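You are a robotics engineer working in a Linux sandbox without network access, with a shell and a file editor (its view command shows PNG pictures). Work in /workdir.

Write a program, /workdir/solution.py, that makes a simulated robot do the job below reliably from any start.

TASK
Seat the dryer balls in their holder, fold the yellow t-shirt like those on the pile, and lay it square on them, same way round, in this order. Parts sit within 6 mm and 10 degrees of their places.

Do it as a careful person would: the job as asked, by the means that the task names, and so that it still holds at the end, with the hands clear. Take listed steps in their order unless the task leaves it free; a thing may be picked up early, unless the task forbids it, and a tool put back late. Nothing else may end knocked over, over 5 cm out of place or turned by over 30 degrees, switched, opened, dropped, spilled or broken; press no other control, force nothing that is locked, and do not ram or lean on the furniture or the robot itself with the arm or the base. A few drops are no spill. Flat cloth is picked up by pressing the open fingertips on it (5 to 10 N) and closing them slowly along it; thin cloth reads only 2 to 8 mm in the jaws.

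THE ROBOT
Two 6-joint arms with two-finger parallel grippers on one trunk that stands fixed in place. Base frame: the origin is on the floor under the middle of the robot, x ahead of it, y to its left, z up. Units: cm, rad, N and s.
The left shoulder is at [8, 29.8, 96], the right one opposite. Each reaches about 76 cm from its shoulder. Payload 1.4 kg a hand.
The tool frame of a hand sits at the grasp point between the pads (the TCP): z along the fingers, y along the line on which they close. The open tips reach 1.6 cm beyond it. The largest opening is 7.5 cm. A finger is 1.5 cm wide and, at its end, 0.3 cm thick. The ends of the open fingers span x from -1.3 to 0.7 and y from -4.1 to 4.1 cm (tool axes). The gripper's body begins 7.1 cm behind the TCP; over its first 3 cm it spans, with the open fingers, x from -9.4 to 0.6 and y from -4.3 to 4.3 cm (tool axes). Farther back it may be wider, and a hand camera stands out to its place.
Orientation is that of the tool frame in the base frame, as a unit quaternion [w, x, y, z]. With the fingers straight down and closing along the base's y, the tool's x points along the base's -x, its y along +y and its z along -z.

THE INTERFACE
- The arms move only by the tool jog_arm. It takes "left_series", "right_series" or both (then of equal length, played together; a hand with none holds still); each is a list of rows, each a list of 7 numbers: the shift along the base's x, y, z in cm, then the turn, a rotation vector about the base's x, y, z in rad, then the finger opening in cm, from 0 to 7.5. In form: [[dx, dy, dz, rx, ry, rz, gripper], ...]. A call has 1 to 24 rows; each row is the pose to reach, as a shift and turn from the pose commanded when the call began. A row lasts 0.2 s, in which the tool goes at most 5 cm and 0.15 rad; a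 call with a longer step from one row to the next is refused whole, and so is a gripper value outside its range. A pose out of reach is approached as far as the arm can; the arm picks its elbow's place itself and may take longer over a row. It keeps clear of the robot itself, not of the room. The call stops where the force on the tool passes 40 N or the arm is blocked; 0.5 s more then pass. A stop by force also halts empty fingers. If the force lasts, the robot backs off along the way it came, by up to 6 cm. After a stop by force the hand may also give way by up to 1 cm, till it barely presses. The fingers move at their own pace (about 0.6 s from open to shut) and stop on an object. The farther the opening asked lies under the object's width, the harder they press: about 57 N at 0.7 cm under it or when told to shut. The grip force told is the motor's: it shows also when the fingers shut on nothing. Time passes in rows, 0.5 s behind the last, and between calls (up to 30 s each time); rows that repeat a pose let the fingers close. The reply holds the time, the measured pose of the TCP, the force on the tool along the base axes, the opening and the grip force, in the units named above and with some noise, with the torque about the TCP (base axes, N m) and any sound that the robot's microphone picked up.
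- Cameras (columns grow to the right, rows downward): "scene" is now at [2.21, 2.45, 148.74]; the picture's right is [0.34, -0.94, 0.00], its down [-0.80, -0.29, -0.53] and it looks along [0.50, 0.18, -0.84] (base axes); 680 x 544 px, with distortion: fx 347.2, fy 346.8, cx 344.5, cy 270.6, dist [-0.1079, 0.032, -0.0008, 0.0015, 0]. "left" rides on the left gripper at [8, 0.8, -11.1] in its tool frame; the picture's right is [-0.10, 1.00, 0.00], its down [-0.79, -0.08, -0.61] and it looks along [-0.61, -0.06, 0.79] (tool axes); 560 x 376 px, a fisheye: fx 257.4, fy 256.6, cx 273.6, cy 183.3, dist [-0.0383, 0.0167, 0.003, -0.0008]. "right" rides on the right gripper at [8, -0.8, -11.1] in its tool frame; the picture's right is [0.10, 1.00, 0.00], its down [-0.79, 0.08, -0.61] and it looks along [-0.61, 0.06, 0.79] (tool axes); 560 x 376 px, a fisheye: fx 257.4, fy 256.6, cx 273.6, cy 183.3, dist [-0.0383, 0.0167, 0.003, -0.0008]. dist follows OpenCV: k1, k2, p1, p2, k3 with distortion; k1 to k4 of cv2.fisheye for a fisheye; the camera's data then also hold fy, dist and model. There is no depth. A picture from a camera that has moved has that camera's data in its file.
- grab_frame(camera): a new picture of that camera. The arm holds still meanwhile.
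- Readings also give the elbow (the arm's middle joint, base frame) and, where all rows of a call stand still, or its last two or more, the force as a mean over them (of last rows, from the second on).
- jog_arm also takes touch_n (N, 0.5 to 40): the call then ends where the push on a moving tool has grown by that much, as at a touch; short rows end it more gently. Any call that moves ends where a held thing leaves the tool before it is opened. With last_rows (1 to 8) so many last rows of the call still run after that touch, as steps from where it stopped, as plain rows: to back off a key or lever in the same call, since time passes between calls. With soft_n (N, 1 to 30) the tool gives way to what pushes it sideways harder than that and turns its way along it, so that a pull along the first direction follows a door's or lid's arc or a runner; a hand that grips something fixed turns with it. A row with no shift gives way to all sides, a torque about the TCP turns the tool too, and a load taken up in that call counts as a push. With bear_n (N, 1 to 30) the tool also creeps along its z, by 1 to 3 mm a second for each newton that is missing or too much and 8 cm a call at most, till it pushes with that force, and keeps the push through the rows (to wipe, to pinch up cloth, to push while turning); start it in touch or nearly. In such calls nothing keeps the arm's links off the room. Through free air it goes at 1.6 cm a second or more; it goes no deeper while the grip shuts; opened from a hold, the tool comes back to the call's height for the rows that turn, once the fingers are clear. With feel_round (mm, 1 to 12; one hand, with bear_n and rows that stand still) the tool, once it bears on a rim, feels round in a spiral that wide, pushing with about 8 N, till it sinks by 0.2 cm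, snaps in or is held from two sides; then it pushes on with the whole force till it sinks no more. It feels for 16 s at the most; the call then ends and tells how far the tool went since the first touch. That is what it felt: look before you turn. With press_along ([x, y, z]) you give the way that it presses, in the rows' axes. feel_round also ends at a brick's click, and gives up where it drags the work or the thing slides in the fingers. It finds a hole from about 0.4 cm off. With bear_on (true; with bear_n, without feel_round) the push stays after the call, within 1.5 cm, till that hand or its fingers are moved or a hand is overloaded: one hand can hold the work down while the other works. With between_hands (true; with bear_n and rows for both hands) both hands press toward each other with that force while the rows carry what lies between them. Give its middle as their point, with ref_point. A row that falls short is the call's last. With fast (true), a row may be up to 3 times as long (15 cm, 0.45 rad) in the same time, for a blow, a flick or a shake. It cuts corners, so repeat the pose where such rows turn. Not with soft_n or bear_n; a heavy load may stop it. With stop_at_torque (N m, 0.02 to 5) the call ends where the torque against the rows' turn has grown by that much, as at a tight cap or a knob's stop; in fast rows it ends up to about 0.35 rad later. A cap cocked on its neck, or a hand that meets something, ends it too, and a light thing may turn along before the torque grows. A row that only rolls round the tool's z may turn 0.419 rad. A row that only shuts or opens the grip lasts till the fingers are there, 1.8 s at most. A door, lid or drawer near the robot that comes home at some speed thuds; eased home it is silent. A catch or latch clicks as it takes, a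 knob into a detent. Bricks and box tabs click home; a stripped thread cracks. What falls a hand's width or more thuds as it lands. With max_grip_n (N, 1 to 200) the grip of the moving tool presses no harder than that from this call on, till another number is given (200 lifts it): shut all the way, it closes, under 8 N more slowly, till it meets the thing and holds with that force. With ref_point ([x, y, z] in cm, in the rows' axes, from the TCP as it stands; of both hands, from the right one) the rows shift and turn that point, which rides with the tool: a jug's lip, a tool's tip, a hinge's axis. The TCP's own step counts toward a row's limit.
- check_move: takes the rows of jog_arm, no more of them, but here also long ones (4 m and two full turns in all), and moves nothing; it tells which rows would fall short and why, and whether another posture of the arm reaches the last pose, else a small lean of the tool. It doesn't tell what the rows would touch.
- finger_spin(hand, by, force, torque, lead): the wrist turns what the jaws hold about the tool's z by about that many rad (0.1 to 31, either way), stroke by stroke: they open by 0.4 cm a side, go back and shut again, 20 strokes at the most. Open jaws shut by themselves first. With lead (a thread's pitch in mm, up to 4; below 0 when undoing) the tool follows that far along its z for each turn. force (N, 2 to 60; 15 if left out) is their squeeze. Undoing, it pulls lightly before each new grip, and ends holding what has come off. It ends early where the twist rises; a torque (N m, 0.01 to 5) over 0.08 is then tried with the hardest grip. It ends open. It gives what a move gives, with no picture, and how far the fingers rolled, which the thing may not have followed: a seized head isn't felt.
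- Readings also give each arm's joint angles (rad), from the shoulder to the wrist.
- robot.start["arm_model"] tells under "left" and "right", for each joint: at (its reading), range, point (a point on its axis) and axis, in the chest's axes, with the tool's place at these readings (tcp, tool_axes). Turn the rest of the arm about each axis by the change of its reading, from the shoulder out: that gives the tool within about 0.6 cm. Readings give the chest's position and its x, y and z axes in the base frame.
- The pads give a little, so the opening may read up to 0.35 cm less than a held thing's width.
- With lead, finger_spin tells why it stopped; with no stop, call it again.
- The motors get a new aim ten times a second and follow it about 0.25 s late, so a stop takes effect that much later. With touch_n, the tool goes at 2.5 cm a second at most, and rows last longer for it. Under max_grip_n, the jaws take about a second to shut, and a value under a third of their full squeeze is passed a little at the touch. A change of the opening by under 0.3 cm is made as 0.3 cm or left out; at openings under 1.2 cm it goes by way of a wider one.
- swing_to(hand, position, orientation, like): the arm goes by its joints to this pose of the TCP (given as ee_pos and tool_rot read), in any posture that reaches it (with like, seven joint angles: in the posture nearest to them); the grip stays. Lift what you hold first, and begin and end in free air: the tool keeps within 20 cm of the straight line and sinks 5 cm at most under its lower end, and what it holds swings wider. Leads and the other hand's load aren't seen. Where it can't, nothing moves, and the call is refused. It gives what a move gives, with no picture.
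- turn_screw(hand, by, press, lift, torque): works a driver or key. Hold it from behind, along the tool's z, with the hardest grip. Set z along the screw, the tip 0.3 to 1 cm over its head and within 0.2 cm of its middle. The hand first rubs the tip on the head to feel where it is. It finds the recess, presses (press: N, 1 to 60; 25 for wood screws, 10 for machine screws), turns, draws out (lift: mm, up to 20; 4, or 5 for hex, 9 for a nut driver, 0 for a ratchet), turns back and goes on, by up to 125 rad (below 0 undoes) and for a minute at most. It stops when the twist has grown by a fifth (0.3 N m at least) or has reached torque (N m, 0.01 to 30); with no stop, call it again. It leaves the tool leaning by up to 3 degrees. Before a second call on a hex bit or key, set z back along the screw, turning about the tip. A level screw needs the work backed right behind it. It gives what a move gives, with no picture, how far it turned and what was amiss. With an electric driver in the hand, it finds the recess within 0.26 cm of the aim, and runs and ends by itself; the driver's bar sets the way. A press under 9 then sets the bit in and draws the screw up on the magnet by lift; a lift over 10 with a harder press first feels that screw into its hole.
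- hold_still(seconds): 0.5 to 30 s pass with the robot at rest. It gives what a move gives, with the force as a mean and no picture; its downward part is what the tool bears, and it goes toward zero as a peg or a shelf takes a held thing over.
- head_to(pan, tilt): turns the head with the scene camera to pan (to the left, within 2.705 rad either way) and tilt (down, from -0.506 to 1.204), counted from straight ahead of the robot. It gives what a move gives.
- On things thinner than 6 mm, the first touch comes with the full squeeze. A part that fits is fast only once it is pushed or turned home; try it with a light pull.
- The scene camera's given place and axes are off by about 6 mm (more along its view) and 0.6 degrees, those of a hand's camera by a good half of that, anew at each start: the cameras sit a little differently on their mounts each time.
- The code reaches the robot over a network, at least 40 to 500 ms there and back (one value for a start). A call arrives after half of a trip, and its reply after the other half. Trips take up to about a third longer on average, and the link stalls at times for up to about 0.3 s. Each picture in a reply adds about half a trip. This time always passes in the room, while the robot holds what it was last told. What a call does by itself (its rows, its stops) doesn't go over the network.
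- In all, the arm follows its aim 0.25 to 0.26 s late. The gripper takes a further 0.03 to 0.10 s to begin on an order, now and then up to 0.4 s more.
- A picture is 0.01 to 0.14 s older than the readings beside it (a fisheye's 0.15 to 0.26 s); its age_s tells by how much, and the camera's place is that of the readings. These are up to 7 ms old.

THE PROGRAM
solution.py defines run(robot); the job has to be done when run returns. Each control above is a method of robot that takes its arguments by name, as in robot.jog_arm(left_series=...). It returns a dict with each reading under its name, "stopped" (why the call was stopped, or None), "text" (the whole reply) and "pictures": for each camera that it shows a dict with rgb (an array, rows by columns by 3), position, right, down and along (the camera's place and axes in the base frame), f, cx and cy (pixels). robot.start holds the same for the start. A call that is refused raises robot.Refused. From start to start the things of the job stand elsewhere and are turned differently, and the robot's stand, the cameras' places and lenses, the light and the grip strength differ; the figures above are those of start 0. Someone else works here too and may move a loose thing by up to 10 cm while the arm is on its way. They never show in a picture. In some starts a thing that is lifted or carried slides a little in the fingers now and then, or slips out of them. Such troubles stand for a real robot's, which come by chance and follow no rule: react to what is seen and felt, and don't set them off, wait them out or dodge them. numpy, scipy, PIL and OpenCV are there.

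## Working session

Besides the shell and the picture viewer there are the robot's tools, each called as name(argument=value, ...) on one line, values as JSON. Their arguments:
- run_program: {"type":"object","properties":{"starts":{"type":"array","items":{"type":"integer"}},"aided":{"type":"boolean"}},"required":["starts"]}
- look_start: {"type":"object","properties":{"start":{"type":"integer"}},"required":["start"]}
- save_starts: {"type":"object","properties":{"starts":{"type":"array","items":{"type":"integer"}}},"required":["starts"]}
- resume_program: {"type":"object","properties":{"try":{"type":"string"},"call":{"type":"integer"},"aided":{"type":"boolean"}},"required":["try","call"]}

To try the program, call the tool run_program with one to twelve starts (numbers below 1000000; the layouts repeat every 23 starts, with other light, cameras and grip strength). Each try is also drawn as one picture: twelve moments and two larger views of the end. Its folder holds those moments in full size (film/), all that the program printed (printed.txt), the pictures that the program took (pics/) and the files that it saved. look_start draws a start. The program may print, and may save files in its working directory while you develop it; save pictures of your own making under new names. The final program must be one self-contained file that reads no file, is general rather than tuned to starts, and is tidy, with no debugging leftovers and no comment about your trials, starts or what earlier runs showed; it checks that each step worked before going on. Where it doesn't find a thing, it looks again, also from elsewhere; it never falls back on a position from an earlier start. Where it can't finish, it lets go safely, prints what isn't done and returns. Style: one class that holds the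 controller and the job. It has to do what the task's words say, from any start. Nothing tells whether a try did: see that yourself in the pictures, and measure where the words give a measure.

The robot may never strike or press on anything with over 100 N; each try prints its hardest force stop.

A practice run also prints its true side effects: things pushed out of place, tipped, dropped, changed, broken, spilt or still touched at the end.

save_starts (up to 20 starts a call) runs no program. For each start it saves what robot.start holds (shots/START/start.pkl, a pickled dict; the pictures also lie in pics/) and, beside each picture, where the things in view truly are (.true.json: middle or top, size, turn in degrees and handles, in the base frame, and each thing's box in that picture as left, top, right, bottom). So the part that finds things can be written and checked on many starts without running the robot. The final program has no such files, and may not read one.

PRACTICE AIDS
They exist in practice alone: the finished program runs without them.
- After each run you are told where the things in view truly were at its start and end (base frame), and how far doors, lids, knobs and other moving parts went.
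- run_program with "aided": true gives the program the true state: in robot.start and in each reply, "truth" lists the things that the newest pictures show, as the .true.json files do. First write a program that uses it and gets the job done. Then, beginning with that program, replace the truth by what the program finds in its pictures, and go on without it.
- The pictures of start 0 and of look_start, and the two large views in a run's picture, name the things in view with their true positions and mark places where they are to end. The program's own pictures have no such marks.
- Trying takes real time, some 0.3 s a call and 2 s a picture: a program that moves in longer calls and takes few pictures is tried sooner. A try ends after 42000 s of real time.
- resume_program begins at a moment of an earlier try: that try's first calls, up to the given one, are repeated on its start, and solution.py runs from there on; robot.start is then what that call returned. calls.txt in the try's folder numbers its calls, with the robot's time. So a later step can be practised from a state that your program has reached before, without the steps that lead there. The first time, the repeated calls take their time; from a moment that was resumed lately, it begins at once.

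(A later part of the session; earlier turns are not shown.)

```bash
cd /workdir; cat src/d_job.py; cat build.py; cat dev/log.sh
```

```text
    # ------------------------------------------------------------------ the dryer balls

    def survey(self):
        """Finds the table, the holder and the pile."""
        self.park(*HANDS)
        self.look()
        self.edge = self.edge or self.search(self.find_table, 'the table')
        self.holder = self.search_beside('left', self.find_holder, 'the ball holder')
        self.pile = self.search_beside('right', self.find_pile, 'the pile')
        block = placed(grid(1, 0.125) * HOLDER_HALF, self.holder.centre, self.holder.yaw)
        stack = placed(grid(1, 0.25) * (9.5, 8.8), self.pile.centre, self.pile.yaw)
        self.obstacles = np.r_[level(block, SEATED_Z + BALL_RADIUS), level(stack, PILE_TOP)]
        note('SURVEY', self.now['t'], round(time.time() - self.t0), 'edge', self.edge, 'holder', self.holder.centre, self.holder.yaw, self.holder.score, 'pile', self.pile.centre, self.pile.yaw, self.pile.score)  #DBG

    def seat_balls(self):
        """Fills the holder's cups, looking at the table anew before each ball."""
        for _ in range(14):
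            self.survey()
            if not self.holder.empty:
                return
            if self.holds_ball('left') or self.fetch_ball():
                self.seat_ball(max(self.holder.empty, key=lambda k: distance('left', self.holder.cups[k])))
        raise RuntimeError('the balls do not stay in their holder')

    def fetch_ball(self):
        """Takes a loose ball in the left hand, or brings it nearer with the right one."""
        balls = self.search(self.find_loose_balls, 'a loose dryer ball')
        ball = min(balls, key=lambda b: distance('left', b))
        shirt = self.find_shirt(TABLE + 1)
        clutter = np.concatenate([self.obstacles[:, :2], *([] if shirt is None else [shirt.points[::20]]),
                                  *(b[:2] + grid(2, 2) for b in balls if b is not ball)])
        note('BALL', ball, 'of', len(balls), 'cups', self.holder.empty, self.ball_scores, self.ball_rest)  #DBG
        if distance('left', ball) < 56:
            return self.take_ball('left', ball, clutter)
        if self.take_ball('right', ball, clutter):
            spots = vec(self.edge + 22, 0) + grid(14, 2)
            room = norm(spots[:, None] - clutter).min(1)
            cost = np.maximum(distance('left', spots), distance('right', spots)) + 5 * np.maximum(0, 8 - room)
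            place = at(spots[cost.argmin()] + self.shift_of('right'), BALL_Z + 0.1)
            rot = self.grip_rot('right', place, azimuth('right', place))
            self.move({'right': self.travel('right', at(place, 86), rot)})
            self.set_ball_down('right', place, rot)
        return False

    @staticmethod
    def grip_rot(hand, place, yaw):
        rot = within_reach(hand, place - UP, orient(yaw))
        if rot is None:
            raise RuntimeError('a ball or its place is out of reach')
        return rot

    def holds_ball(self, hand):
        return self.aim[hand][2] == BALL_GRIP and self.opening(hand) > BALL_GRIP + 0.2

    def take_ball(self, hand, ball, clutter):
        """Grips the ball, with the fingers clear of the clutter round it, and lifts it."""
        def crowding(yaw):
            fingers = ball[:2] + np.outer([4.1, -4.1], perp(toward(yaw)))
            return 30 * max(0, 2.5 - norm(fingers[:, None] - clutter).min())

        facing = azimuth(hand, ball)
        yaw = min(facing + np.arange(-90, 91, 15), key=lambda y: crowding(y) + 0.2 * abs(y - facing))
        place = ball + at(self.shift_of(hand), 0)
        rot = self.grip_rot(hand, place, yaw)
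        self.move({hand: self.travel(hand, place + 11 * UP, rot, 7.5) + [self.pose(hand, place + 5 * UP, rot)]})
        seen = self.ball_in_view(self.look_from(hand), place)
        if seen is None:
            return False
        if norm(seen - place) < 3:
            self.learn_shift(hand, (seen - ball)[:2])
        tip = seen + rot.apply(BALL_TO_TIP)
        if not self.move({hand: [self.pose(hand, tip + 4 * UP, rot), self.pose(hand, tip, rot, None, 1.5)]}):
            return False
        note('  at ball', hand, self.tip(hand), 'want', tip, 'yaw', yaw - facing, 'tilt', tilt_of(rot), self.now[hand + '_contact_force'])  #DBG
        self.move({hand: [(tip, None, None)] + [(tip + 0.1 * k * UP, None, BALL_GRIP) for k in (1, 0, 1, 0)]
                   + [self.pose(hand, at(tip, 86), rot)]})
        note('  holding', self.opening(hand), self.now[hand + '_grip_force'])  #DBG
        return self.holds_ball(hand)

    def seat_ball(self, index):
        """Takes the ball over a cup, looks from the hand where the holder is, and sets the ball in."""
        cup = self.holder.cups[index] + self.shift_of('left')
        facing = azimuth('left', cup)
        askew = (self.holder.yaw - facing + 90) % 180 - 90
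        rot = self.grip_rot('left', at(cup, BALL_Z), facing + askew - np.clip(askew, -35, 35))
        self.move({'left': self.travel('left', at(cup, 86), rot) + [self.pose('left', at(cup, 81), rot)]})
        seen = self.holder_in_view(self.look_from('left')) if self.holds_ball('left') else None
        if seen is not None:
            self.set_ball_down('left', at(placed(CUPS[index], seen.centre, seen.yaw), SEATED_Z + 0.4), rot)

    def set_ball_down(self, hand, centre, rot):
        tip = centre + rot.apply(BALL_TO_TIP)
        self.move({hand: [self.pose(hand, tip + 3.5 * UP, rot), self.pose(hand, tip, rot, None, 1.2)]}, free=False)
        note('  down', self.tip(hand), 'want', tip, 'tilt', tilt_of(rot), self.now[hand + '_contact_force'], self.opening(hand))  #DBG
        self.move({hand: [(tip + 0.1 * k * UP, None, 6.5) for k in (1, 0, 1)]
                   + [self.pose(hand, at(tip, 86), rot, None, 3)]})

    # ------------------------------------------------------------------ spreading the shirt

    def choose_lane(self):
        """Where the shirt is to lie, collar toward the robot: the y of its middle, the x of its hem."""
        x, y = self.obstacles[:, :2].T

        def cost(place):
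            lane, hem = place
            gap = (abs(y - lane) - np.interp(hem - x, [-8, -2, 16.5, 20], [0, 17, 17, 23])).min()
            reach = np.hypot(hem - 9, 26 + abs(lane))
            return (4 * max(0, 1.0 - gap) + 0.3 * max(0, 5 - gap) + 0.04 * lane ** 2 + 6 * max(0, reach - 71.5)
                    + 2 * max(0, self.edge + 41 - hem) + max(0, 66 - hem) + 0.2 * hem)

        self.lane, self.hem = min(itertools.product(np.arange(-20, 16.0), np.arange(62, 76.0)), key=cost)
        self.front = max(self.edge + 3.5, 28)
        note('LANE', self.lane, 'gap', (abs(y - self.lane) - np.interp(self.hem - x, [-8, -2, 16.5, 20], [0, 17, 17, 23])).min(), 'hem', self.hem, 'edge', self.edge, 'reach', np.hypot(self.hem - 9, 26 + abs(self.lane)))  #DBG

    def turn_heap(self):
        """Slides the heap into the lane, its sleeve to the left and its collar to the right."""
        goal = vec(self.front + 12, self.lane)
        for _ in range(3):
            centre = self.shirt.points.mean(0)
            turn = (235 - heading(self.heap_ends()[1] - centre) + 90) % 360 - 90
            note('HEAP', centre, 'turn', turn, 'goal', goal)  #DBG
            if abs(turn) < 25 and norm(centre - goal) < 7:
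                return
            hand = min(HANDS, key=lambda h: max(distance(h, centre), distance(h, goal)))
            ends = [at(point + self.shift_of(hand), TABLE + 2.4) for point in (centre, goal)]
            turn = np.clip(1.15 * turn, -190, 190)
            yaw = (azimuth(hand, ends[0]) + azimuth(hand, ends[1]) - turn) / 2
            tilt = max(tilt_of(self.grip_rot(hand, end, y)) for end, y in zip(ends, (yaw, yaw + turn)))
            path = []
            for slid, turned in ((0, 0), (0.3, 0.1), (0.55, 0.35), (0.8, 0.65), (1, 1)):
                tip = ends[0] + slid * (ends[1] - ends[0])
                path.append(self.pose(hand, tip, leaning(tilt, azimuth(hand, tip)) * orient(yaw + turned * turn)))
            self.move({hand: self.travel(hand, ends[0] + 9 * UP, path[0][1], 7.5) + [(*path[0], 2.5)]})
            self.move({hand: path[1:] + [self.pose(hand, ends[1] + 9 * UP, path[-1][1])]})
            self.park(hand)
            self.look_at_shirt(TABLE + 1)

    def lay_out(self, spots, half, profile, yaws, width=3.5):
        """Lifts the shirt by two spots and lays it down along a profile of (x, z) in the lane.

        Returns the hands' poses if they still hold it at the end.
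        """
        routes = {}
        for hand, spot in zip(HANDS, spots):
            y = self.lane + SIDE[hand] * half
            routes[hand] = [at(spot, TABLE), at(spot, TABLE + 10)] + [vec(x, y, z) for x, z in profile]
        note('LAY', spots, half)  #DBG
        poses = self.grasp(routes, dict(zip(HANDS, yaws)), width=width, span=60)
        if poses and not self.draw(poses, 0, None, 4.6):
            self.release(HANDS)
            return None
        return poses

    def shake_out_heap(self):
        """Lifts the heap by its sleeve and collar, so that it falls open."""
        self.look_at_shirt(TABLE + 1)
        self.turn_heap()
        sleeve, collar = self.heap_ends()
        spots = [self.inside(sleeve, 1.2), collar + 2 * unit(self.shirt.points.mean(0) - collar)]
        near = self.front
        far = min(near + 34, 67)
        profile = [(far - 7, 112), (far, 106), (0.44 * near + 0.56 * far, 86), (near, TABLE + 1.5)]
        poses = self.lay_out(spots, 9.5, profile, (30, 120), width=4)
        if poses:
            self.release(HANDS, (-2, 2))
        return bool(poses)

    def hang_by_sleeves(self, first):
        """Lifts the shirt by both sleeves and lays it down with the hem away from the robot."""
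        outline = self.shirt.outline
        if first:
            beside = outline[norm(outline - self.outermost(outline, vec(-1.2, -1))) < 24]
            ends = [self.outermost(outline, vec(-1.2, 1)), self.outermost(beside, vec(0.3, -1))]
        else:
            ends = [self.outermost(outline, vec(-0.3, side)) for side in (1, -1)]
        near = max(self.edge - 0.5, 26)
        far = min(near + 29, 67)
        profile = [(far - 7, 107), (far, 102), (near + 16, 85), (near, TABLE + 1.3)]
        poses = self.lay_out([self.inside(end, 1.0) for end in ends], 19.5, profile, (-45, 45))
        if poses:
            self.release(HANDS, (0, 2.5))
        return bool(poses)

    def hang_by_hem(self):
        """Lifts the shirt by the corners of its hem, draws it out flat and turns these corners in."""
        frame = self.shirt_frame()
        outline = self.shirt.outline[self.in_frame(frame, self.shirt.outline)[:, 0] < 9]
        spots = [self.inside(self.outermost(outline, toward(frame.yaw + 180 + 45 * side), 0.2), 1.1)
                 for side in (1, -1)]
        near = max(self.hem - 44, 20)
        profile = [(near + 2, 114), (near, 104 if near < self.edge - 2 else 110),
                   (self.hem - 30, 96), (self.hem - 14, 84), (self.hem - 1, TABLE + 1.3)]
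        half = min(norm(spots[0] - spots[1]) / 2 + 0.2, SHIRT_WIDTH / 2 - 0.7)
        poses = self.lay_out(spots, half, profile, (-75, 75))
        for hand, path in (poses or {}).items():
            tip, rot = path[-1]
            arc = [(tip + vec(-back, -SIDE[hand] * inward, rise), rot)
                   for back, inward, rise in ((0.4, 1.3, 2.4), (1.4, 4.6, 3.6), (2.4, 7.8, 2.6), (2.8, 9.2, 1))]
            self.draw({hand: arc}, 0, None, 2)
            self.look()  #DBG
            self.release([hand], (0.5, -1))
        return bool(poses)

    def spread_shirt(self):
        """Brings the shirt from its heap to lying flat in the lane."""
        last = None
        for _ in range(10):
            self.look_at_shirt()
            if self.shirt.area < 0.4 * SHIRT_AREA:
                last = 'heap' if self.shake_out_heap() else None
            elif last == 'sleeves':
                last = 'hem' if self.hang_by_hem() else last
            elif last == 'hem' and self.shirt.area > 0.8 * SHIRT_AREA and self.axis_frame().length > SHIRT_LENGTH - 2.5:
                return
            else:
                last = 'sleeves' if self.hang_by_sleeves(first=last == 'heap') else last
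        raise RuntimeError('the t-shirt does not come to lie flat')

    # ------------------------------------------------------------------ folding the shirt

    def side_edge(self, frame, hand, low, high):
        """How far the shirt reaches toward the hand's side between two distances from the hem."""
        a, b = self.in_frame(frame, self.shirt.points).T
        return (-SIDE[hand] * b[(a > low) & (a < high)]).max(initial=0)

    def fold_side(self, frame, hand):
        """Draws the sleeve over the back and steers it till that side's fold lies straight and true."""
        mirror = vec(1, -SIDE[hand])
        outline = self.in_frame(frame, self.shirt.outline) * mirror
        free = norm(self.shirt.outline[:, None] - self.obstacles[:, :2]).min(1) > 2.2
        cuff = self.outermost(outline[free & (outline[:, 0] > 16)], vec(0, 1), 0.9)
        spot = self.inside(placed(cuff * mirror, frame.origin, frame.yaw), 0.9)
        a, b = self.in_frame(frame, spot) * mirror
        end = min(19.5 - b, 3)
        middle, radius = (b + end) / 2, (b - end) / 2
        route = [(a - t / 260, middle + radius * toward(t)[0], 0.8 + 0.9 * radius * toward(t)[1])
                 for t in (35, 80, 130)] + [(a - 0.7, end, 2.6), (a - 0.7, end, 2)]
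        route = [at(spot, TABLE)] + [at(placed(point[:2] * mirror, frame.origin, frame.yaw), TABLE + point[2])
                                     for point in np.array(route)]
        turns = [leaning(tilt, 0) for tilt in (0, 7, 21, 35, 42, 42)]
        note('SLEEVE', hand, a, b)  #DBG
        poses = self.grasp({hand: route}, {hand: frame.yaw - 180}, turns, span=15)
        if poses is None:
            return
        held, moved = self.draw(poses, 0, -1, 3.2), np.zeros(2)
        for _ in range(5):
            line = self.fold_line(frame, hand) if held else None
            if line is None or (line - FOLD_LINE < (0.5, 0.4)).all():
                break
            at_hem, at_sleeve = np.maximum(line - FOLD_LINE, 0)
            step = np.clip((0.55 * at_hem - 0.2 * at_sleeve, 0.3 * at_hem - 1.8 * at_sleeve), (0, -2), (1.5, 0))
            moved = np.clip(moved + step, -5, 4.5)
            held = self.draw(poses, -2, -1, 1.2, placed(moved * mirror, 0, frame.yaw))
        if held:
            self.draw(poses, -1, None, 1.2, placed(moved * mirror, 0, frame.yaw))
        note('  moved', moved)  #DBG
        self.release([hand], (0, -1.7))

    def fold_sides(self):
        """Folds both sides in, so that a straight strip is left."""
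        for hand in HANDS:
            for attempt in range(4):
                frame = self.axis_frame()
                if self.side_edge(frame, hand, 18, 32) < FOLD_LINE[1] + 4:
                    break
                if attempt == 3:
                    raise RuntimeError('a sleeve of the t-shirt does not fold in')
                self.fold_side(frame, hand)
                self.look_at_shirt()

    def shoulder_spots(self, frame):
        """Where to pinch the strip on either side of its collar, as a and b."""
        a, b = self.in_frame(frame, self.shirt.points).T
        return {hand: vec(a[abs(b + 6.1 * SIDE[hand]) < 0.5].max(initial=0) - 1.0, -6.1 * SIDE[hand]) for hand in HANDS}

    def push_strip(self, frame, way):
        """Presses on the strip and slides it that far away from the table's edge."""
        middle = placed((frame.length / 2, 0), frame.origin, frame.yaw)
        hand = min(HANDS, key=lambda h: distance(h, middle))
        start = at(middle + self.shift_of(hand), TABLE)
        end = start + vec(way, 0, 0)
        rot = self.grip_rot(hand, end, 0)
        note('PUSH', hand, start, way, tilt_of(rot))  #DBG
        self.move({hand: self.travel(hand, start + 8 * UP, rot, 7.5) + [(start + 3.5 * UP, rot, None, 3)]})
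        self.touch_down({hand: start + 0.5 * UP})
        depth = self.tip(hand)[2] - TABLE - 0.8 * np.interp(distance(hand, start), *PRESS_DEPTH)
        self.move({hand: [(start + depth * UP, None, None, 0.7), (end + depth * UP, None, None, 1),
                          (end + 3 * UP, None, None, 1.5), self.pose(hand, end + 8 * UP, rot)]})
        self.park(hand)

    def take_shoulders(self, routes, yaw):
        """Pinches the strip with one upright hand after the other, each leaning out to make room."""
        poses = {}
        for hand, route in routes.items():
            inward = yaw + 90 * SIDE[hand]
            turns = [Rot.identity()] + [leaning(28, inward)] * (len(route) - 1)
            for _ in range(2):
                held = self.grasp({hand: route}, {hand: wrap(inward)}, turns, width=3.2, span=0)
                if held:
                    break
            else:
                self.release(poses)
                return None
            if not poses:
                self.draw({hand: [(at(self.tip(hand), TABLE + 3), orient(inward, 48))]}, 0, None, 2)
            poses.update(held)
        return poses

    def fold_in_half(self, frame):
        """Lifts the strip by its shoulders, draws it nearer, and lays them over on the hem."""
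        grips = self.shoulder_spots(frame)
        nearest = placed(list(grips.values()), frame.origin, frame.yaw)[:, 0].min()
        if nearest < self.edge + 2.2:
            return self.push_strip(frame, self.edge + 3.7 - nearest)
        pull = max(0, min(frame.origin[0] - 57, nearest - 23, frame.origin[0] - self.edge - 23))
        routes = {}
        for hand, (start, b) in grips.items():
            end, taut = pull + frame.length - start - OVERLAP, b + 0.6 * np.sign(b)
            centre, radius = (start + pull + end) / 2, (start + pull - end) / 2
            route = [(start, b, 0), (start + min(pull, 1.5) - 0.5, taut, 4), (start + pull - 2.2, taut, 8)]
            route += [(centre + radius * toward(t)[0], taut, 0.8 + 0.85 * radius * toward(t)[1])
                      for t in (60, 90, 120, 150)] + [(end, taut, 2.6)]
            routes[hand] = [at(placed(point[:2], frame.origin, frame.yaw), TABLE + point[2]) for point in route]
        note('HALF', frame.length, 'pull', pull, grips)  #DBG
        poses = self.take_shoulders(routes, frame.yaw)
        if poses is None:
            return None
        if self.draw(poses, 0, 2, 3.5):
            a, b = self.yellow_in(frame)
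            hem = self.hem_line(a, b)
            corners = np.percentile(b[a < hem + 4], (1, 99))
            note('  hem', hem - pull, corners)  #DBG
            offset = np.clip((hem - pull, corners.mean()), -3, 3)
            self.draw(poses, 2, None, 3.5, placed(offset, 0, frame.yaw))
            self.look()  #DBG
        return self.release(HANDS, (2, 0))

    def fold_shirt(self):
        self.choose_lane()
        self.spread_shirt()
        self.fold_sides()
        for _ in range(4):
            self.fold_in_half(self.axis_frame())
            self.look_at_shirt(TABLE + 0.8)
            if self.packet_frame(0).length < 26:
                return
        raise RuntimeError('the t-shirt does not fold in half')

    # ------------------------------------------------------------------ the pile

    def carry_to_pile(self, packet):
        """Lifts the folded shirt by the middle of its fold and lays it on the pile, collar first."""
        pile, hand = self.pile, 'right'
        a, b = self.in_frame(packet, self.shirt.points).T
        grip = a[abs(b) < 1].min() + 1.1
        lifting = [(grip, 0), (grip + 1.5, 8), (grip + 6, 17), (grip + 9, 27)]
        laying = [(grip + 20, 23), (grip + 19, 20), (grip + 15, 16.5), (grip + 8, 11), (grip + 3.5, 5),
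                  (grip + 1.3, 2.6), (grip + 0.9, 1.6)]
        route = [at(placed((a, 0), packet.origin, packet.yaw), TABLE + z) for a, z in lifting]
        route += [at(placed((a, 0), pile.centre, pile.yaw), PILE_TOP + z) for a, z in laying]
        turns = [Rot.identity()] * len(lifting) + [about_z(pile.yaw - packet.yaw)] * len(laying)
        across = min(-90, 90, key=lambda turn: max(abs(packet.yaw + turn - azimuth(hand, route[0])),
                                                   abs(pile.yaw + turn - azimuth(hand, route[-1]))))
        shape = self.shirt_edge(packet)
        note('CARRY', route[0], route[-1], 'turn', pile.yaw - packet.yaw, across)  #DBG
        poses = self.grasp({hand: route}, {hand: packet.yaw + across}, turns, width=4, span=45)
        if poses is None:
            return False
        for k in (-7, -6, -4, -3):  #DBG
            self.draw(poses, 0, k, 3); self.look(); poses = {'right': poses['right'][k:]}  #DBG
        held, moved = self.draw(poses, 0, -1, 3), np.zeros(2)
        for _ in range(4):
            if not held:
                break
            seen = self.fit_on_pile(shape)
            short, aside = placed(seen.centre - pile.centre, 0, -pile.yaw)
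            swing = 11 * np.radians(wrap(seen.yaw - pile.yaw)) - 0.5 * aside
            note('  watch', short, aside, wrap(seen.yaw - pile.yaw), seen.score, 'swing', swing)  #DBG
            if short < 0.5 and abs(swing) < 0.5:
                break
            moved += placed((-np.clip(short, 0, 2.5), np.clip(swing, -2, 2)), 0, pile.yaw)
            held = self.draw(poses, -2, -1, 1.5, moved)
        held = held and self.draw(poses, -1, None, 1.5, moved)
        self.release([hand])
        return held

    def stack_shirt(self):
        for _ in range(3):
            self.survey()
            self.shirt = self.search(lambda: self.find_shirt(TABLE + 1.2), 'the folded t-shirt')
            if self.carry_to_pile(self.packet_frame(0)):
                break
        self.park(*HANDS)
        self.look_at_shirt(PILE_TOP + 1.2)
        packet = self.packet_frame(self.pile.yaw)
        note('RESULT', placed(packet.origin - self.pile.centre, 0, -self.pile.yaw), packet.yaw - self.pile.yaw, packet.length, packet.width)  #DBG

    # ------------------------------------------------------------------ the whole job

    def let_go(self):
        """Sets down what the hands still hold and takes them away."""
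        for hand in HANDS:
            if self.holds_ball(hand):
                place = vec(self.edge + 8, 15 * SIDE[hand], BALL_Z + 0.1)
                rot = orient(azimuth(hand, place))
                self.move({hand: self.travel(hand, at(place, 86), rot)})
                self.set_ball_down(hand, place, rot)
        self.move({hand: [(None, None, 6.5)] * 3 for hand in HANDS})
        self.park(*HANDS)

    def run(self):
        steps = [('seat the dryer balls', self.seat_balls), ('fold the t-shirt', self.fold_shirt),
                 ('lay it on the pile', self.stack_shirt)]
        self.now = self.robot.head_to(pan=0.0, tilt=HEAD_TILT)
        steps = trial(self, steps)  #DBG
        for done, (_, step) in enumerate(steps):
            try:
                step()
            except (RuntimeError, self.robot.Refused) as trouble:
                self.let_go()
                print(f'Not done: {", ".join(name for name, _ in steps[done:])}; {trouble}.')
                note('FAILED', trouble)  #DBG
                return
        print('Done.')


def trial(job, steps): return steps  #DBG
def run(robot):
    LaundryJob(robot).run()
"""build.py [final|trial.py]"""
import sys
s=''.join(open(f'/workdir/src/{n}.py').read() for n in ('a_head','b_move','c_see','d_job')).replace('\n\nclass Laundry','\n\n\nclass Laundry').replace('\n\n\n\nclass','\n\n\nclass')
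if sys.argv[1:]==['final']: s=''.join(l for l in s.splitlines(True) if not l.rstrip().endswith('#DBG'))
elif sys.argv[1:]: s+='\n'+open(sys.argv[1]).read()
open('/workdir/solution.py','w').write(s)
#!/bin/bash
# log.sh run pattern
for d in /workdir/runs/$1*; do echo "== $(basename $d)"; sed 's/np.float64//g; s/array//g; s/  */ /g' $d/log.txt | grep -E "$2" | cut -c1-${W:-170}; done
```

```bash
cd /workdir; python3 build.py; python3 -c "import ast;ast.parse(open('solution.py').read())"
```

```text
(no output)
```

run_program(starts=[276,280,282,284,285,286,288,289,290,292,295,297])

```text
start 276: the program ran to its end; ended at 294 s after 142 calls; force stops 0; side effects: none; picture: runs/033_start276/film.png
truly, at the start (base frame, cm): ball holder middle [43.7, 38.6, 75.0], turned -175.0 degrees; dryer ball middle [56.1, 23.4, 76.3], turned 77.0 degrees; dryer ball middle [56.7, 31.7, 76.3], turned 122.0 degrees; dryer ball middle [39.9, -7.6, 76.3], turned 85.0 degrees; yellow t-shirt middle [54.4, -0.3, 76.4], its own corners (two of the hem, then the upper outer ends) [[53.0, 2.1, 74.2], [49.4, 7.1, 74.3], [51.6, 7.7, 74.4], [59.3, -5.5, 74.1]], the middle of its top edge [56.6, 11.5, 74.2], 26% lying open; folded red t-shirt middle [59.0, -22.0, 77.0], turned -113.0 degrees; folded teal t-shirt middle [58.9, -22.9, 75.0], turned -116.0 degrees
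truly, at the end (base frame, cm): ball holder middle [43.7, 38.6, 75.0], turned -175.0 degrees; dryer ball middle [43.8, 38.6, 76.9], turned 159.0 degrees; dryer ball middle [44.2, 32.2, 76.9], turned 68.0 degrees; dryer ball middle [43.2, 45.3, 76.9], turned -167.0 degrees; yellow t-shirt middle [51.3, 5.4, 74.6], its own corners (two of the hem, then the upper outer ends) [[67.9, 10.3, 76.2], [67.0, 1.2, 75.3], [41.3, -14.7, 75.3], [40.3, 21.6, 74.1]], the middle of its top edge [34.2, 6.0, 74.2], 77% lying open
Not done: fold the t-shirt, lay it on the pile; time.

start 280: the program ran to its end; ended at 272 s after 159 calls; force stops 0; side effects: none; picture: runs/033_start280/film.png
truly, at the start (base frame, cm): ball holder middle [47.6, 15.2, 75.0], turned 102.0 degrees; dryer ball middle [42.4, 30.0, 76.3], turned -83.0 degrees; dryer ball middle [28.1, -3.8, 76.3], turned 72.0 degrees; dryer ball middle [45.6, -28.6, 76.3], turned 142.0 degrees; yellow t-shirt middle [42.8, -9.7, 76.4], its own corners (two of the hem, then the upper outer ends) [[41.2, -7.5, 74.2], [37.0, -2.9, 74.3], [39.2, -2.0, 74.4], [48.3, -14.3, 74.1]], the middle of its top edge [43.8, 2.3, 74.2], 26% lying open
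truly, at the end (base frame, cm): ball holder middle [47.6, 15.2, 75.0], turned 102.0 degrees; dryer ball middle [54.2, 16.6, 77.1], turned -96.0 degrees; dryer ball middle [48.0, 15.1, 76.9], turned 106.0 degrees; dryer ball middle [41.7, 13.8, 76.9], turned -136.0 degrees; yellow t-shirt middle [48.8, -58.7, 80.0], its own corners (two of the hem, then the upper outer ends) [[56.3, -49.2, 78.2], [54.0, -55.1, 78.2], [50.7, -58.2, 79.6], [46.8, -61.8, 80.8]], the middle of its top edge [58.9, -54.8, 81.2], 23% lying open
Not done: lay it on the pile; time.

start 282: the program ran to its end; ended at 295 s after 151 calls; force stops 0; side effects: none; picture: runs/033_start282/film.png
truly, at the start (base frame, cm): ball holder middle [43.5, 30.4, 75.0], turned -22.0 degrees; dryer ball middle [53.6, 14.6, 76.3], turned -42.0 degrees; dryer ball middle [37.3, 13.4, 76.3], turned -91.0 degrees; dryer ball middle [43.4, -32.1, 76.3], turned -60.0 degrees; yellow t-shirt middle [49.7, -7.2, 76.4], its own corners (two of the hem, then the upper outer ends) [[47.6, -5.4, 74.2], [42.7, -1.7, 74.3], [44.6, -0.4, 74.4], [56.0, -10.8, 74.1]], the middle of its top edge [48.4, 4.7, 74.2], 26% lying open
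truly, at the end (base frame, cm): ball holder middle [43.5, 30.4, 75.0], turned -22.0 degrees; dryer ball middle [43.6, 30.2, 76.9], turned 8.0 degrees; dryer ball middle [46.1, 36.5, 76.9], turned -30.0 degrees; dryer ball middle [41.3, 24.6, 76.9], turned 69.0 degrees; yellow t-shirt middle [52.0, -4.2, 75.4], its own corners (two of the hem, then the upper outer ends) [[57.2, -0.9, 75.0], [56.6, -8.8, 75.0], [57.8, -4.8, 74.5], [49.4, -6.3, 74.5]], the middle of its top edge [62.3, -2.9, 74.2], 30% lying open
Not done: fold the t-shirt, lay it on the pile; time.

start 284: the program ran to its end; ended at 302 s after 127 calls; force stops 0; side effects: none; picture: runs/033_start284/film.png
truly, at the start (base frame, cm): ball holder middle [37.1, 14.8, 75.0], turned 179.0 degrees; dryer ball middle [55.8, 8.0, 76.3], turned -152.0 degrees; dryer ball middle [33.5, -13.9, 76.3], turned -160.0 degrees; dryer ball middle [34.8, -27.2, 76.3], turned 71.0 degrees; yellow t-shirt middle [51.3, -34.2, 76.4], its own corners (two of the hem, then the upper outer ends) [[49.9, -31.8, 74.2], [46.3, -26.8, 74.3], [48.5, -26.2, 74.4], [56.2, -39.4, 74.1]], the middle of its top edge [53.5, -22.4, 74.2], 26% lying open
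truly, at the end (base frame, cm): ball holder middle [37.1, 14.8, 75.0], turned 179.0 degrees; dryer ball middle [37.0, 15.3, 77.1], turned 175.0 degrees; dryer ball middle [36.6, 8.6, 76.9], turned -156.0 degrees; dryer ball middle [37.2, 20.8, 77.0], turned 99.0 degrees; yellow t-shirt middle [49.0, -20.4, 74.7], its own corners (two of the hem, then the upper outer ends) [[62.7, -18.7, 77.0], [62.9, -24.7, 76.2], [36.9, -35.8, 74.5], [44.0, 1.8, 74.8]], the middle of its top edge [32.1, -19.3, 74.2], 74% lying open; folded red t-shirt middle [41.7, -67.1, 77.0], turned -95.0 degrees
Not done: fold the t-shirt, lay it on the pile; time.

start 285: the program ran to its end; ended at 276 s after 130 calls; force stops 0; side effects: none; picture: runs/033_start285/film.png
truly, at the start (base frame, cm): ball holder middle [58.5, 21.0, 75.0], turned 5.0 degrees; dryer ball middle [47.0, 15.9, 76.3], turned 118.0 degrees; dryer ball middle [48.9, 35.6, 76.3], turned 88.0 degrees; dryer ball middle [45.0, 1.5, 76.3], turned 32.0 degrees; yellow t-shirt middle [60.2, -11.7, 76.4], its own corners (two of the hem, then the upper outer ends) [[59.0, -9.2, 74.2], [55.9, -3.9, 74.3], [58.1, -3.5, 74.4], [64.6, -17.4, 74.1]], the middle of its top edge [63.5, -0.2, 74.2], 26% lying open
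truly, at the end (base frame, cm): ball holder middle [58.5, 21.0, 75.0], turned 5.0 degrees; dryer ball middle [58.2, 20.9, 77.0], turned 86.0 degrees; dryer ball middle [58.7, 14.7, 77.0], turned 51.0 degrees; dryer ball middle [58.2, 26.9, 76.9], turned 19.0 degrees; yellow t-shirt middle [47.1, -9.8, 73.9], its own corners (two of the hem, then the upper outer ends) [[65.3, 5.3, 75.1], [66.6, -22.4, 74.2], [36.0, -28.0, 74.3], [35.7, 6.7, 73.7]], the middle of its top edge [36.0, -10.8, 67.2], 80% lying open
Not done: fold the t-shirt, lay it on the pile; time.

start 286: the program ran to its end; ended at 267 s after 157 calls; force stops 0; side effects: none; picture: runs/033_start286/film.png
truly, at the start (base frame, cm): ball holder middle [34.2, 61.7, 75.0], turned 10.0 degrees; dryer ball middle [46.9, 40.7, 76.3], turned 149.0 degrees; dryer ball middle [35.7, 27.8, 76.3], turned 156.0 degrees; dryer ball middle [33.1, 0.3, 76.3], turned 122.0 degrees; yellow t-shirt middle [44.5, 13.8, 76.4], its own corners (two of the hem, then the upper outer ends) [[42.3, 15.5, 74.2], [37.3, 19.1, 74.3], [39.2, 20.4, 74.4], [50.8, 10.4, 74.1]], the middle of its top edge [42.8, 25.6, 74.2], 26% lying open; folded red t-shirt middle [41.8, -24.9, 77.0], turned -106.0 degrees; folded teal t-shirt middle [41.9, -25.7, 75.0], turned -109.0 degrees
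truly, at the end (base frame, cm): ball holder middle [34.2, 61.7, 75.0], turned 10.0 degrees; dryer ball middle [35.5, 55.5, 76.9], turned -160.0 degrees; dryer ball middle [32.6, 67.9, 77.1], turned -133.0 degrees; dryer ball middle [34.6, 61.8, 77.0], turned -124.0 degrees; yellow t-shirt middle [38.7, -22.3, 79.9], its own corners (two of the hem, then the upper outer ends) [[43.7, -27.3, 79.1], [41.4, -29.0, 78.9], [34.1, -23.1, 80.5], [47.6, -18.1, 78.4]], the middle of its top edge [42.9, -30.1, 80.1], 27% lying open; folded red t-shirt middle [41.8, -24.9, 77.0], turned -106.0 degrees; folded teal t-shirt middle [41.9, -25.7, 75.0], turned -109.0 degrees
Not done: lay it on the pile; time.

start 288: the program ran to its end; ended at 253 s after 137 calls; force stops 2, the hardest at 40 N; side effects: none; picture: runs/033_start288/film.png
truly, at the start (base frame, cm): ball holder middle [46.5, 8.5, 75.0], turned 100.0 degrees; dryer ball middle [33.1, -1.9, 76.3], turned 41.0 degrees; dryer ball middle [40.5, 19.6, 76.3], turned -43.0 degrees; dryer ball middle [35.0, -15.9, 76.3], turned 32.0 degrees; yellow t-shirt middle [48.1, -9.4, 76.4], its own corners (two of the hem, then the upper outer ends) [[46.3, -7.2, 74.2], [42.2, -2.7, 74.3], [44.2, -1.8, 74.4], [53.7, -13.9, 74.1]], the middle of its top edge [48.8, 2.6, 74.2], 26% lying open; folded red t-shirt middle [45.4, -40.3, 77.0], turned -66.0 degrees; folded teal t-shirt middle [46.1, -40.3, 75.0], turned -69.0 degrees
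truly, at the end (base frame, cm): ball holder middle [46.5, 8.5, 75.0], turned 100.0 degrees; dryer ball middle [46.9, 8.6, 76.9], turned 64.0 degrees; dryer ball middle [53.2, 9.5, 77.1], turned -53.0 degrees; dryer ball middle [40.0, 7.1, 76.9], turned 89.0 degrees; yellow t-shirt middle [40.9, -14.6, 75.1], its own corners (two of the hem, then the upper outer ends) [[50.6, 3.8, 75.2], [60.5, -16.7, 74.2], [42.8, -24.7, 74.7], [33.0, -2.2, 74.1]], the middle of its top edge [26.5, -23.2, 74.3], 67% lying open; folded red t-shirt middle [44.3, -40.6, 77.0], turned -58.0 degrees; folded teal t-shirt middle [43.1, -37.8, 75.0], turned -50.0 degrees
Not done: fold the t-shirt, lay it on the pile; the t-shirt does not come to lie flat.

start 289: the program ran to its end; ended at 287 s after 153 calls; force stops 0; side effects: none; picture: runs/033_start289/film.png
truly, at the start (base frame, cm): ball holder middle [44.6, 28.8, 75.0], turned 76.0 degrees; dryer ball middle [51.5, 11.7, 76.3], turned -100.0 degrees; dryer ball middle [38.1, 8.1, 76.3], turned 146.0 degrees; dryer ball middle [45.3, -23.7, 76.3], turned 152.0 degrees; yellow t-shirt middle [54.1, -10.9, 76.4], its own corners (two of the hem, then the upper outer ends) [[52.5, -8.6, 74.2], [48.6, -3.9, 74.3], [50.7, -3.1, 74.4], [59.3, -15.8, 74.1]], the middle of its top edge [55.6, 1.0, 74.2], 26% lying open
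truly, at the end (base frame, cm): ball holder middle [44.6, 28.8, 75.0], turned 76.0 degrees; dryer ball middle [44.7, 28.6, 76.9], turned -80.0 degrees; dryer ball middle [50.9, 27.0, 76.9], turned 177.0 degrees; dryer ball middle [38.7, 30.0, 77.0], turned -122.0 degrees; yellow t-shirt middle [63.9, -42.6, 78.5], its own corners (two of the hem, then the upper outer ends) [[62.7, -41.0, 78.2], [57.0, -41.9, 78.3], [61.4, -49.0, 76.6], [62.5, -32.2, 74.3]], the middle of its top edge [65.2, -42.7, 74.2], 21% lying open
Not done: lay it on the pile; time.

start 290: the program ran to its end; ended at 286 s after 141 calls; force stops 0; side effects: none; picture: runs/033_start290/film.png
truly, at the start (base frame, cm): ball holder middle [55.8, 51.6, 75.0], turned -50.0 degrees; dryer ball middle [46.0, 35.5, 76.3], turned -163.0 degrees; dryer ball middle [54.8, 30.3, 76.3], turned 37.0 degrees; dryer ball middle [38.5, -1.4, 76.3], turned 133.0 degrees; yellow t-shirt middle [54.0, 3.4, 76.4], its own corners (two of the hem, then the upper outer ends) [[51.8, 5.2, 74.2], [46.7, 8.6, 74.3], [48.5, 9.9, 74.4], [60.5, 0.3, 74.1]], the middle of its top edge [51.9, 15.2, 74.2], 26% lying open; folded red t-shirt middle [47.1, -32.6, 77.0], turned -74.0 degrees; folded teal t-shirt middle [47.8, -32.7, 75.0], turned -77.0 degrees
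truly, at the end (base frame, cm): ball holder middle [55.8, 51.7, 75.0], turned -50.0 degrees; dryer ball middle [60.4, 55.4, 77.0], turned -127.0 degrees; dryer ball middle [50.4, 47.4, 77.0], turned 61.0 degrees; dryer ball middle [55.7, 51.2, 77.0], turned -168.0 degrees; yellow t-shirt middle [48.9, 5.2, 76.5], its own corners (two of the hem, then the upper outer ends) [[47.5, 4.9, 74.2], [49.4, 0.0, 74.1], [52.3, 5.2, 75.9], [47.9, 4.9, 79.5]], the middle of its top edge [58.9, 3.8, 74.4], 25% lying open; folded red t-shirt middle [47.1, -32.6, 77.0], turned -74.0 degrees; folded teal t-shirt middle [47.8, -32.7, 75.0], turned -77.0 degrees
Not done: lay it on the pile; time.

start 292: the program ran to its end; ended at 354 s after 185 calls; force stops 0; side effects: none; picture: runs/033_start292/film.png
truly, at the start (base frame, cm): ball holder middle [49.9, 32.3, 75.0], turned 148.0 degrees; dryer ball middle [36.7, 14.5, 76.3], turned 28.0 degrees; dryer ball middle [55.5, 12.7, 76.3], turned 153.0 degrees; dryer ball middle [40.9, -21.6, 76.3], turned 107.0 degrees; yellow t-shirt middle [42.9, -7.6, 76.4], its own corners (two of the hem, then the upper outer ends) [[41.5, -5.2, 74.2], [37.8, -0.2, 74.3], [40.0, 0.4, 74.4], [47.9, -12.8, 74.1]], the middle of its top edge [45.1, 4.2, 74.2], 26% lying open
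truly, at the end (base frame, cm): ball holder middle [49.9, 32.3, 75.0], turned 148.0 degrees; dryer ball middle [53.7, 38.0, 77.0], turned 76.0 degrees; dryer ball middle [49.9, 32.4, 76.9], turned -166.0 degrees; dryer ball middle [46.9, 27.2, 77.0], turned 176.0 degrees; yellow t-shirt middle [49.4, -4.0, 74.9], its own corners (two of the hem, then the upper outer ends) [[65.6, -1.8, 76.5], [64.9, -9.2, 76.3], [41.1, -0.7, 76.0], [41.7, -10.1, 75.1]], the middle of its top edge [31.9, -1.8, 74.2], 49% lying open; folded red t-shirt middle [47.6, -49.7, 77.0], turned -115.0 degrees; folded teal t-shirt middle [47.5, -50.7, 75.0], turned -118.0 degrees
Not done: fold the t-shirt, lay it on the pile; time.

start 295: the program ran to its end; ended at 306 s after 157 calls; force stops 0; side effects: none; picture: runs/033_start295/film.png
truly, at the start (base frame, cm): ball holder middle [53.1, 37.9, 75.0], turned -44.0 degrees; dryer ball middle [56.9, 14.8, 76.3], turned -16.0 degrees; dryer ball middle [46.4, 11.8, 76.3], turned 180.0 degrees; dryer ball middle [41.2, -18.0, 76.3], turned 148.0 degrees; yellow t-shirt middle [53.9, -6.5, 76.4], its own corners (two of the hem, then the upper outer ends) [[52.3, -4.2, 74.2], [48.3, 0.5, 74.3], [50.5, 1.2, 74.4], [59.2, -11.4, 74.1]], the middle of its top edge [55.3, 5.4, 74.2], 26% lying open
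truly, at the end (base frame, cm): ball holder middle [53.1, 37.9, 75.0], turned -44.0 degrees; dryer ball middle [52.9, 38.0, 76.9], turned 11.0 degrees; dryer ball middle [57.3, 42.2, 77.0], turned -142.0 degrees; dryer ball middle [48.8, 33.6, 76.9], turned -138.0 degrees; yellow t-shirt middle [49.8, 1.7, 76.9], its own corners (two of the hem, then the upper outer ends) [[50.1, 6.6, 74.2], [46.2, -2.1, 74.1], [48.7, -3.5, 74.1], [53.2, 0.8, 74.8]], the middle of its top edge [56.1, 5.8, 74.2], 22% lying open
Not done: lay it on the pile; time.

start 297: the program ran to its end; ended at 319 s after 149 calls; force stops 0; side effects: none; picture: runs/033_start297/film.png
truly, at the start (base frame, cm): ball holder middle [56.8, 26.1, 75.0], turned 6.0 degrees; dryer ball middle [47.6, 3.5, 76.3], turned 20.0 degrees; dryer ball middle [53.1, -6.4, 76.3], turned 97.0 degrees; dryer ball middle [41.2, -32.4, 76.3], turned -66.0 degrees; yellow t-shirt middle [57.5, -27.0, 76.4], its own corners (two of the hem, then the upper outer ends) [[56.7, -24.4, 74.2], [54.5, -18.6, 74.3], [56.8, -18.6, 74.4], [61.0, -33.3, 74.1]], the middle of its top edge [62.7, -16.2, 74.2], 26% lying open; folded red t-shirt middle [54.1, -52.7, 77.0], turned -93.0 degrees; folded teal t-shirt middle [54.6, -53.4, 75.0], turned -95.0 degrees
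truly, at the end (base frame, cm): ball holder middle [56.8, 26.0, 75.0], turned 6.0 degrees; dryer ball middle [57.2, 19.8, 77.0], turned 10.0 degrees; dryer ball middle [57.3, 26.0, 77.0], turned 107.0 degrees; dryer ball middle [56.3, 32.6, 77.0], turned -22.0 degrees; yellow t-shirt middle [54.5, -7.2, 74.6], its own corners (two of the hem, then the upper outer ends) [[70.3, -1.4, 75.3], [69.7, -7.1, 75.6], [43.9, -20.0, 75.5], [45.6, -7.6, 75.6]], the middle of its top edge [37.2, -7.6, 74.2], 69% lying open
Not done: fold the t-shirt, lay it on the pile; time.
```

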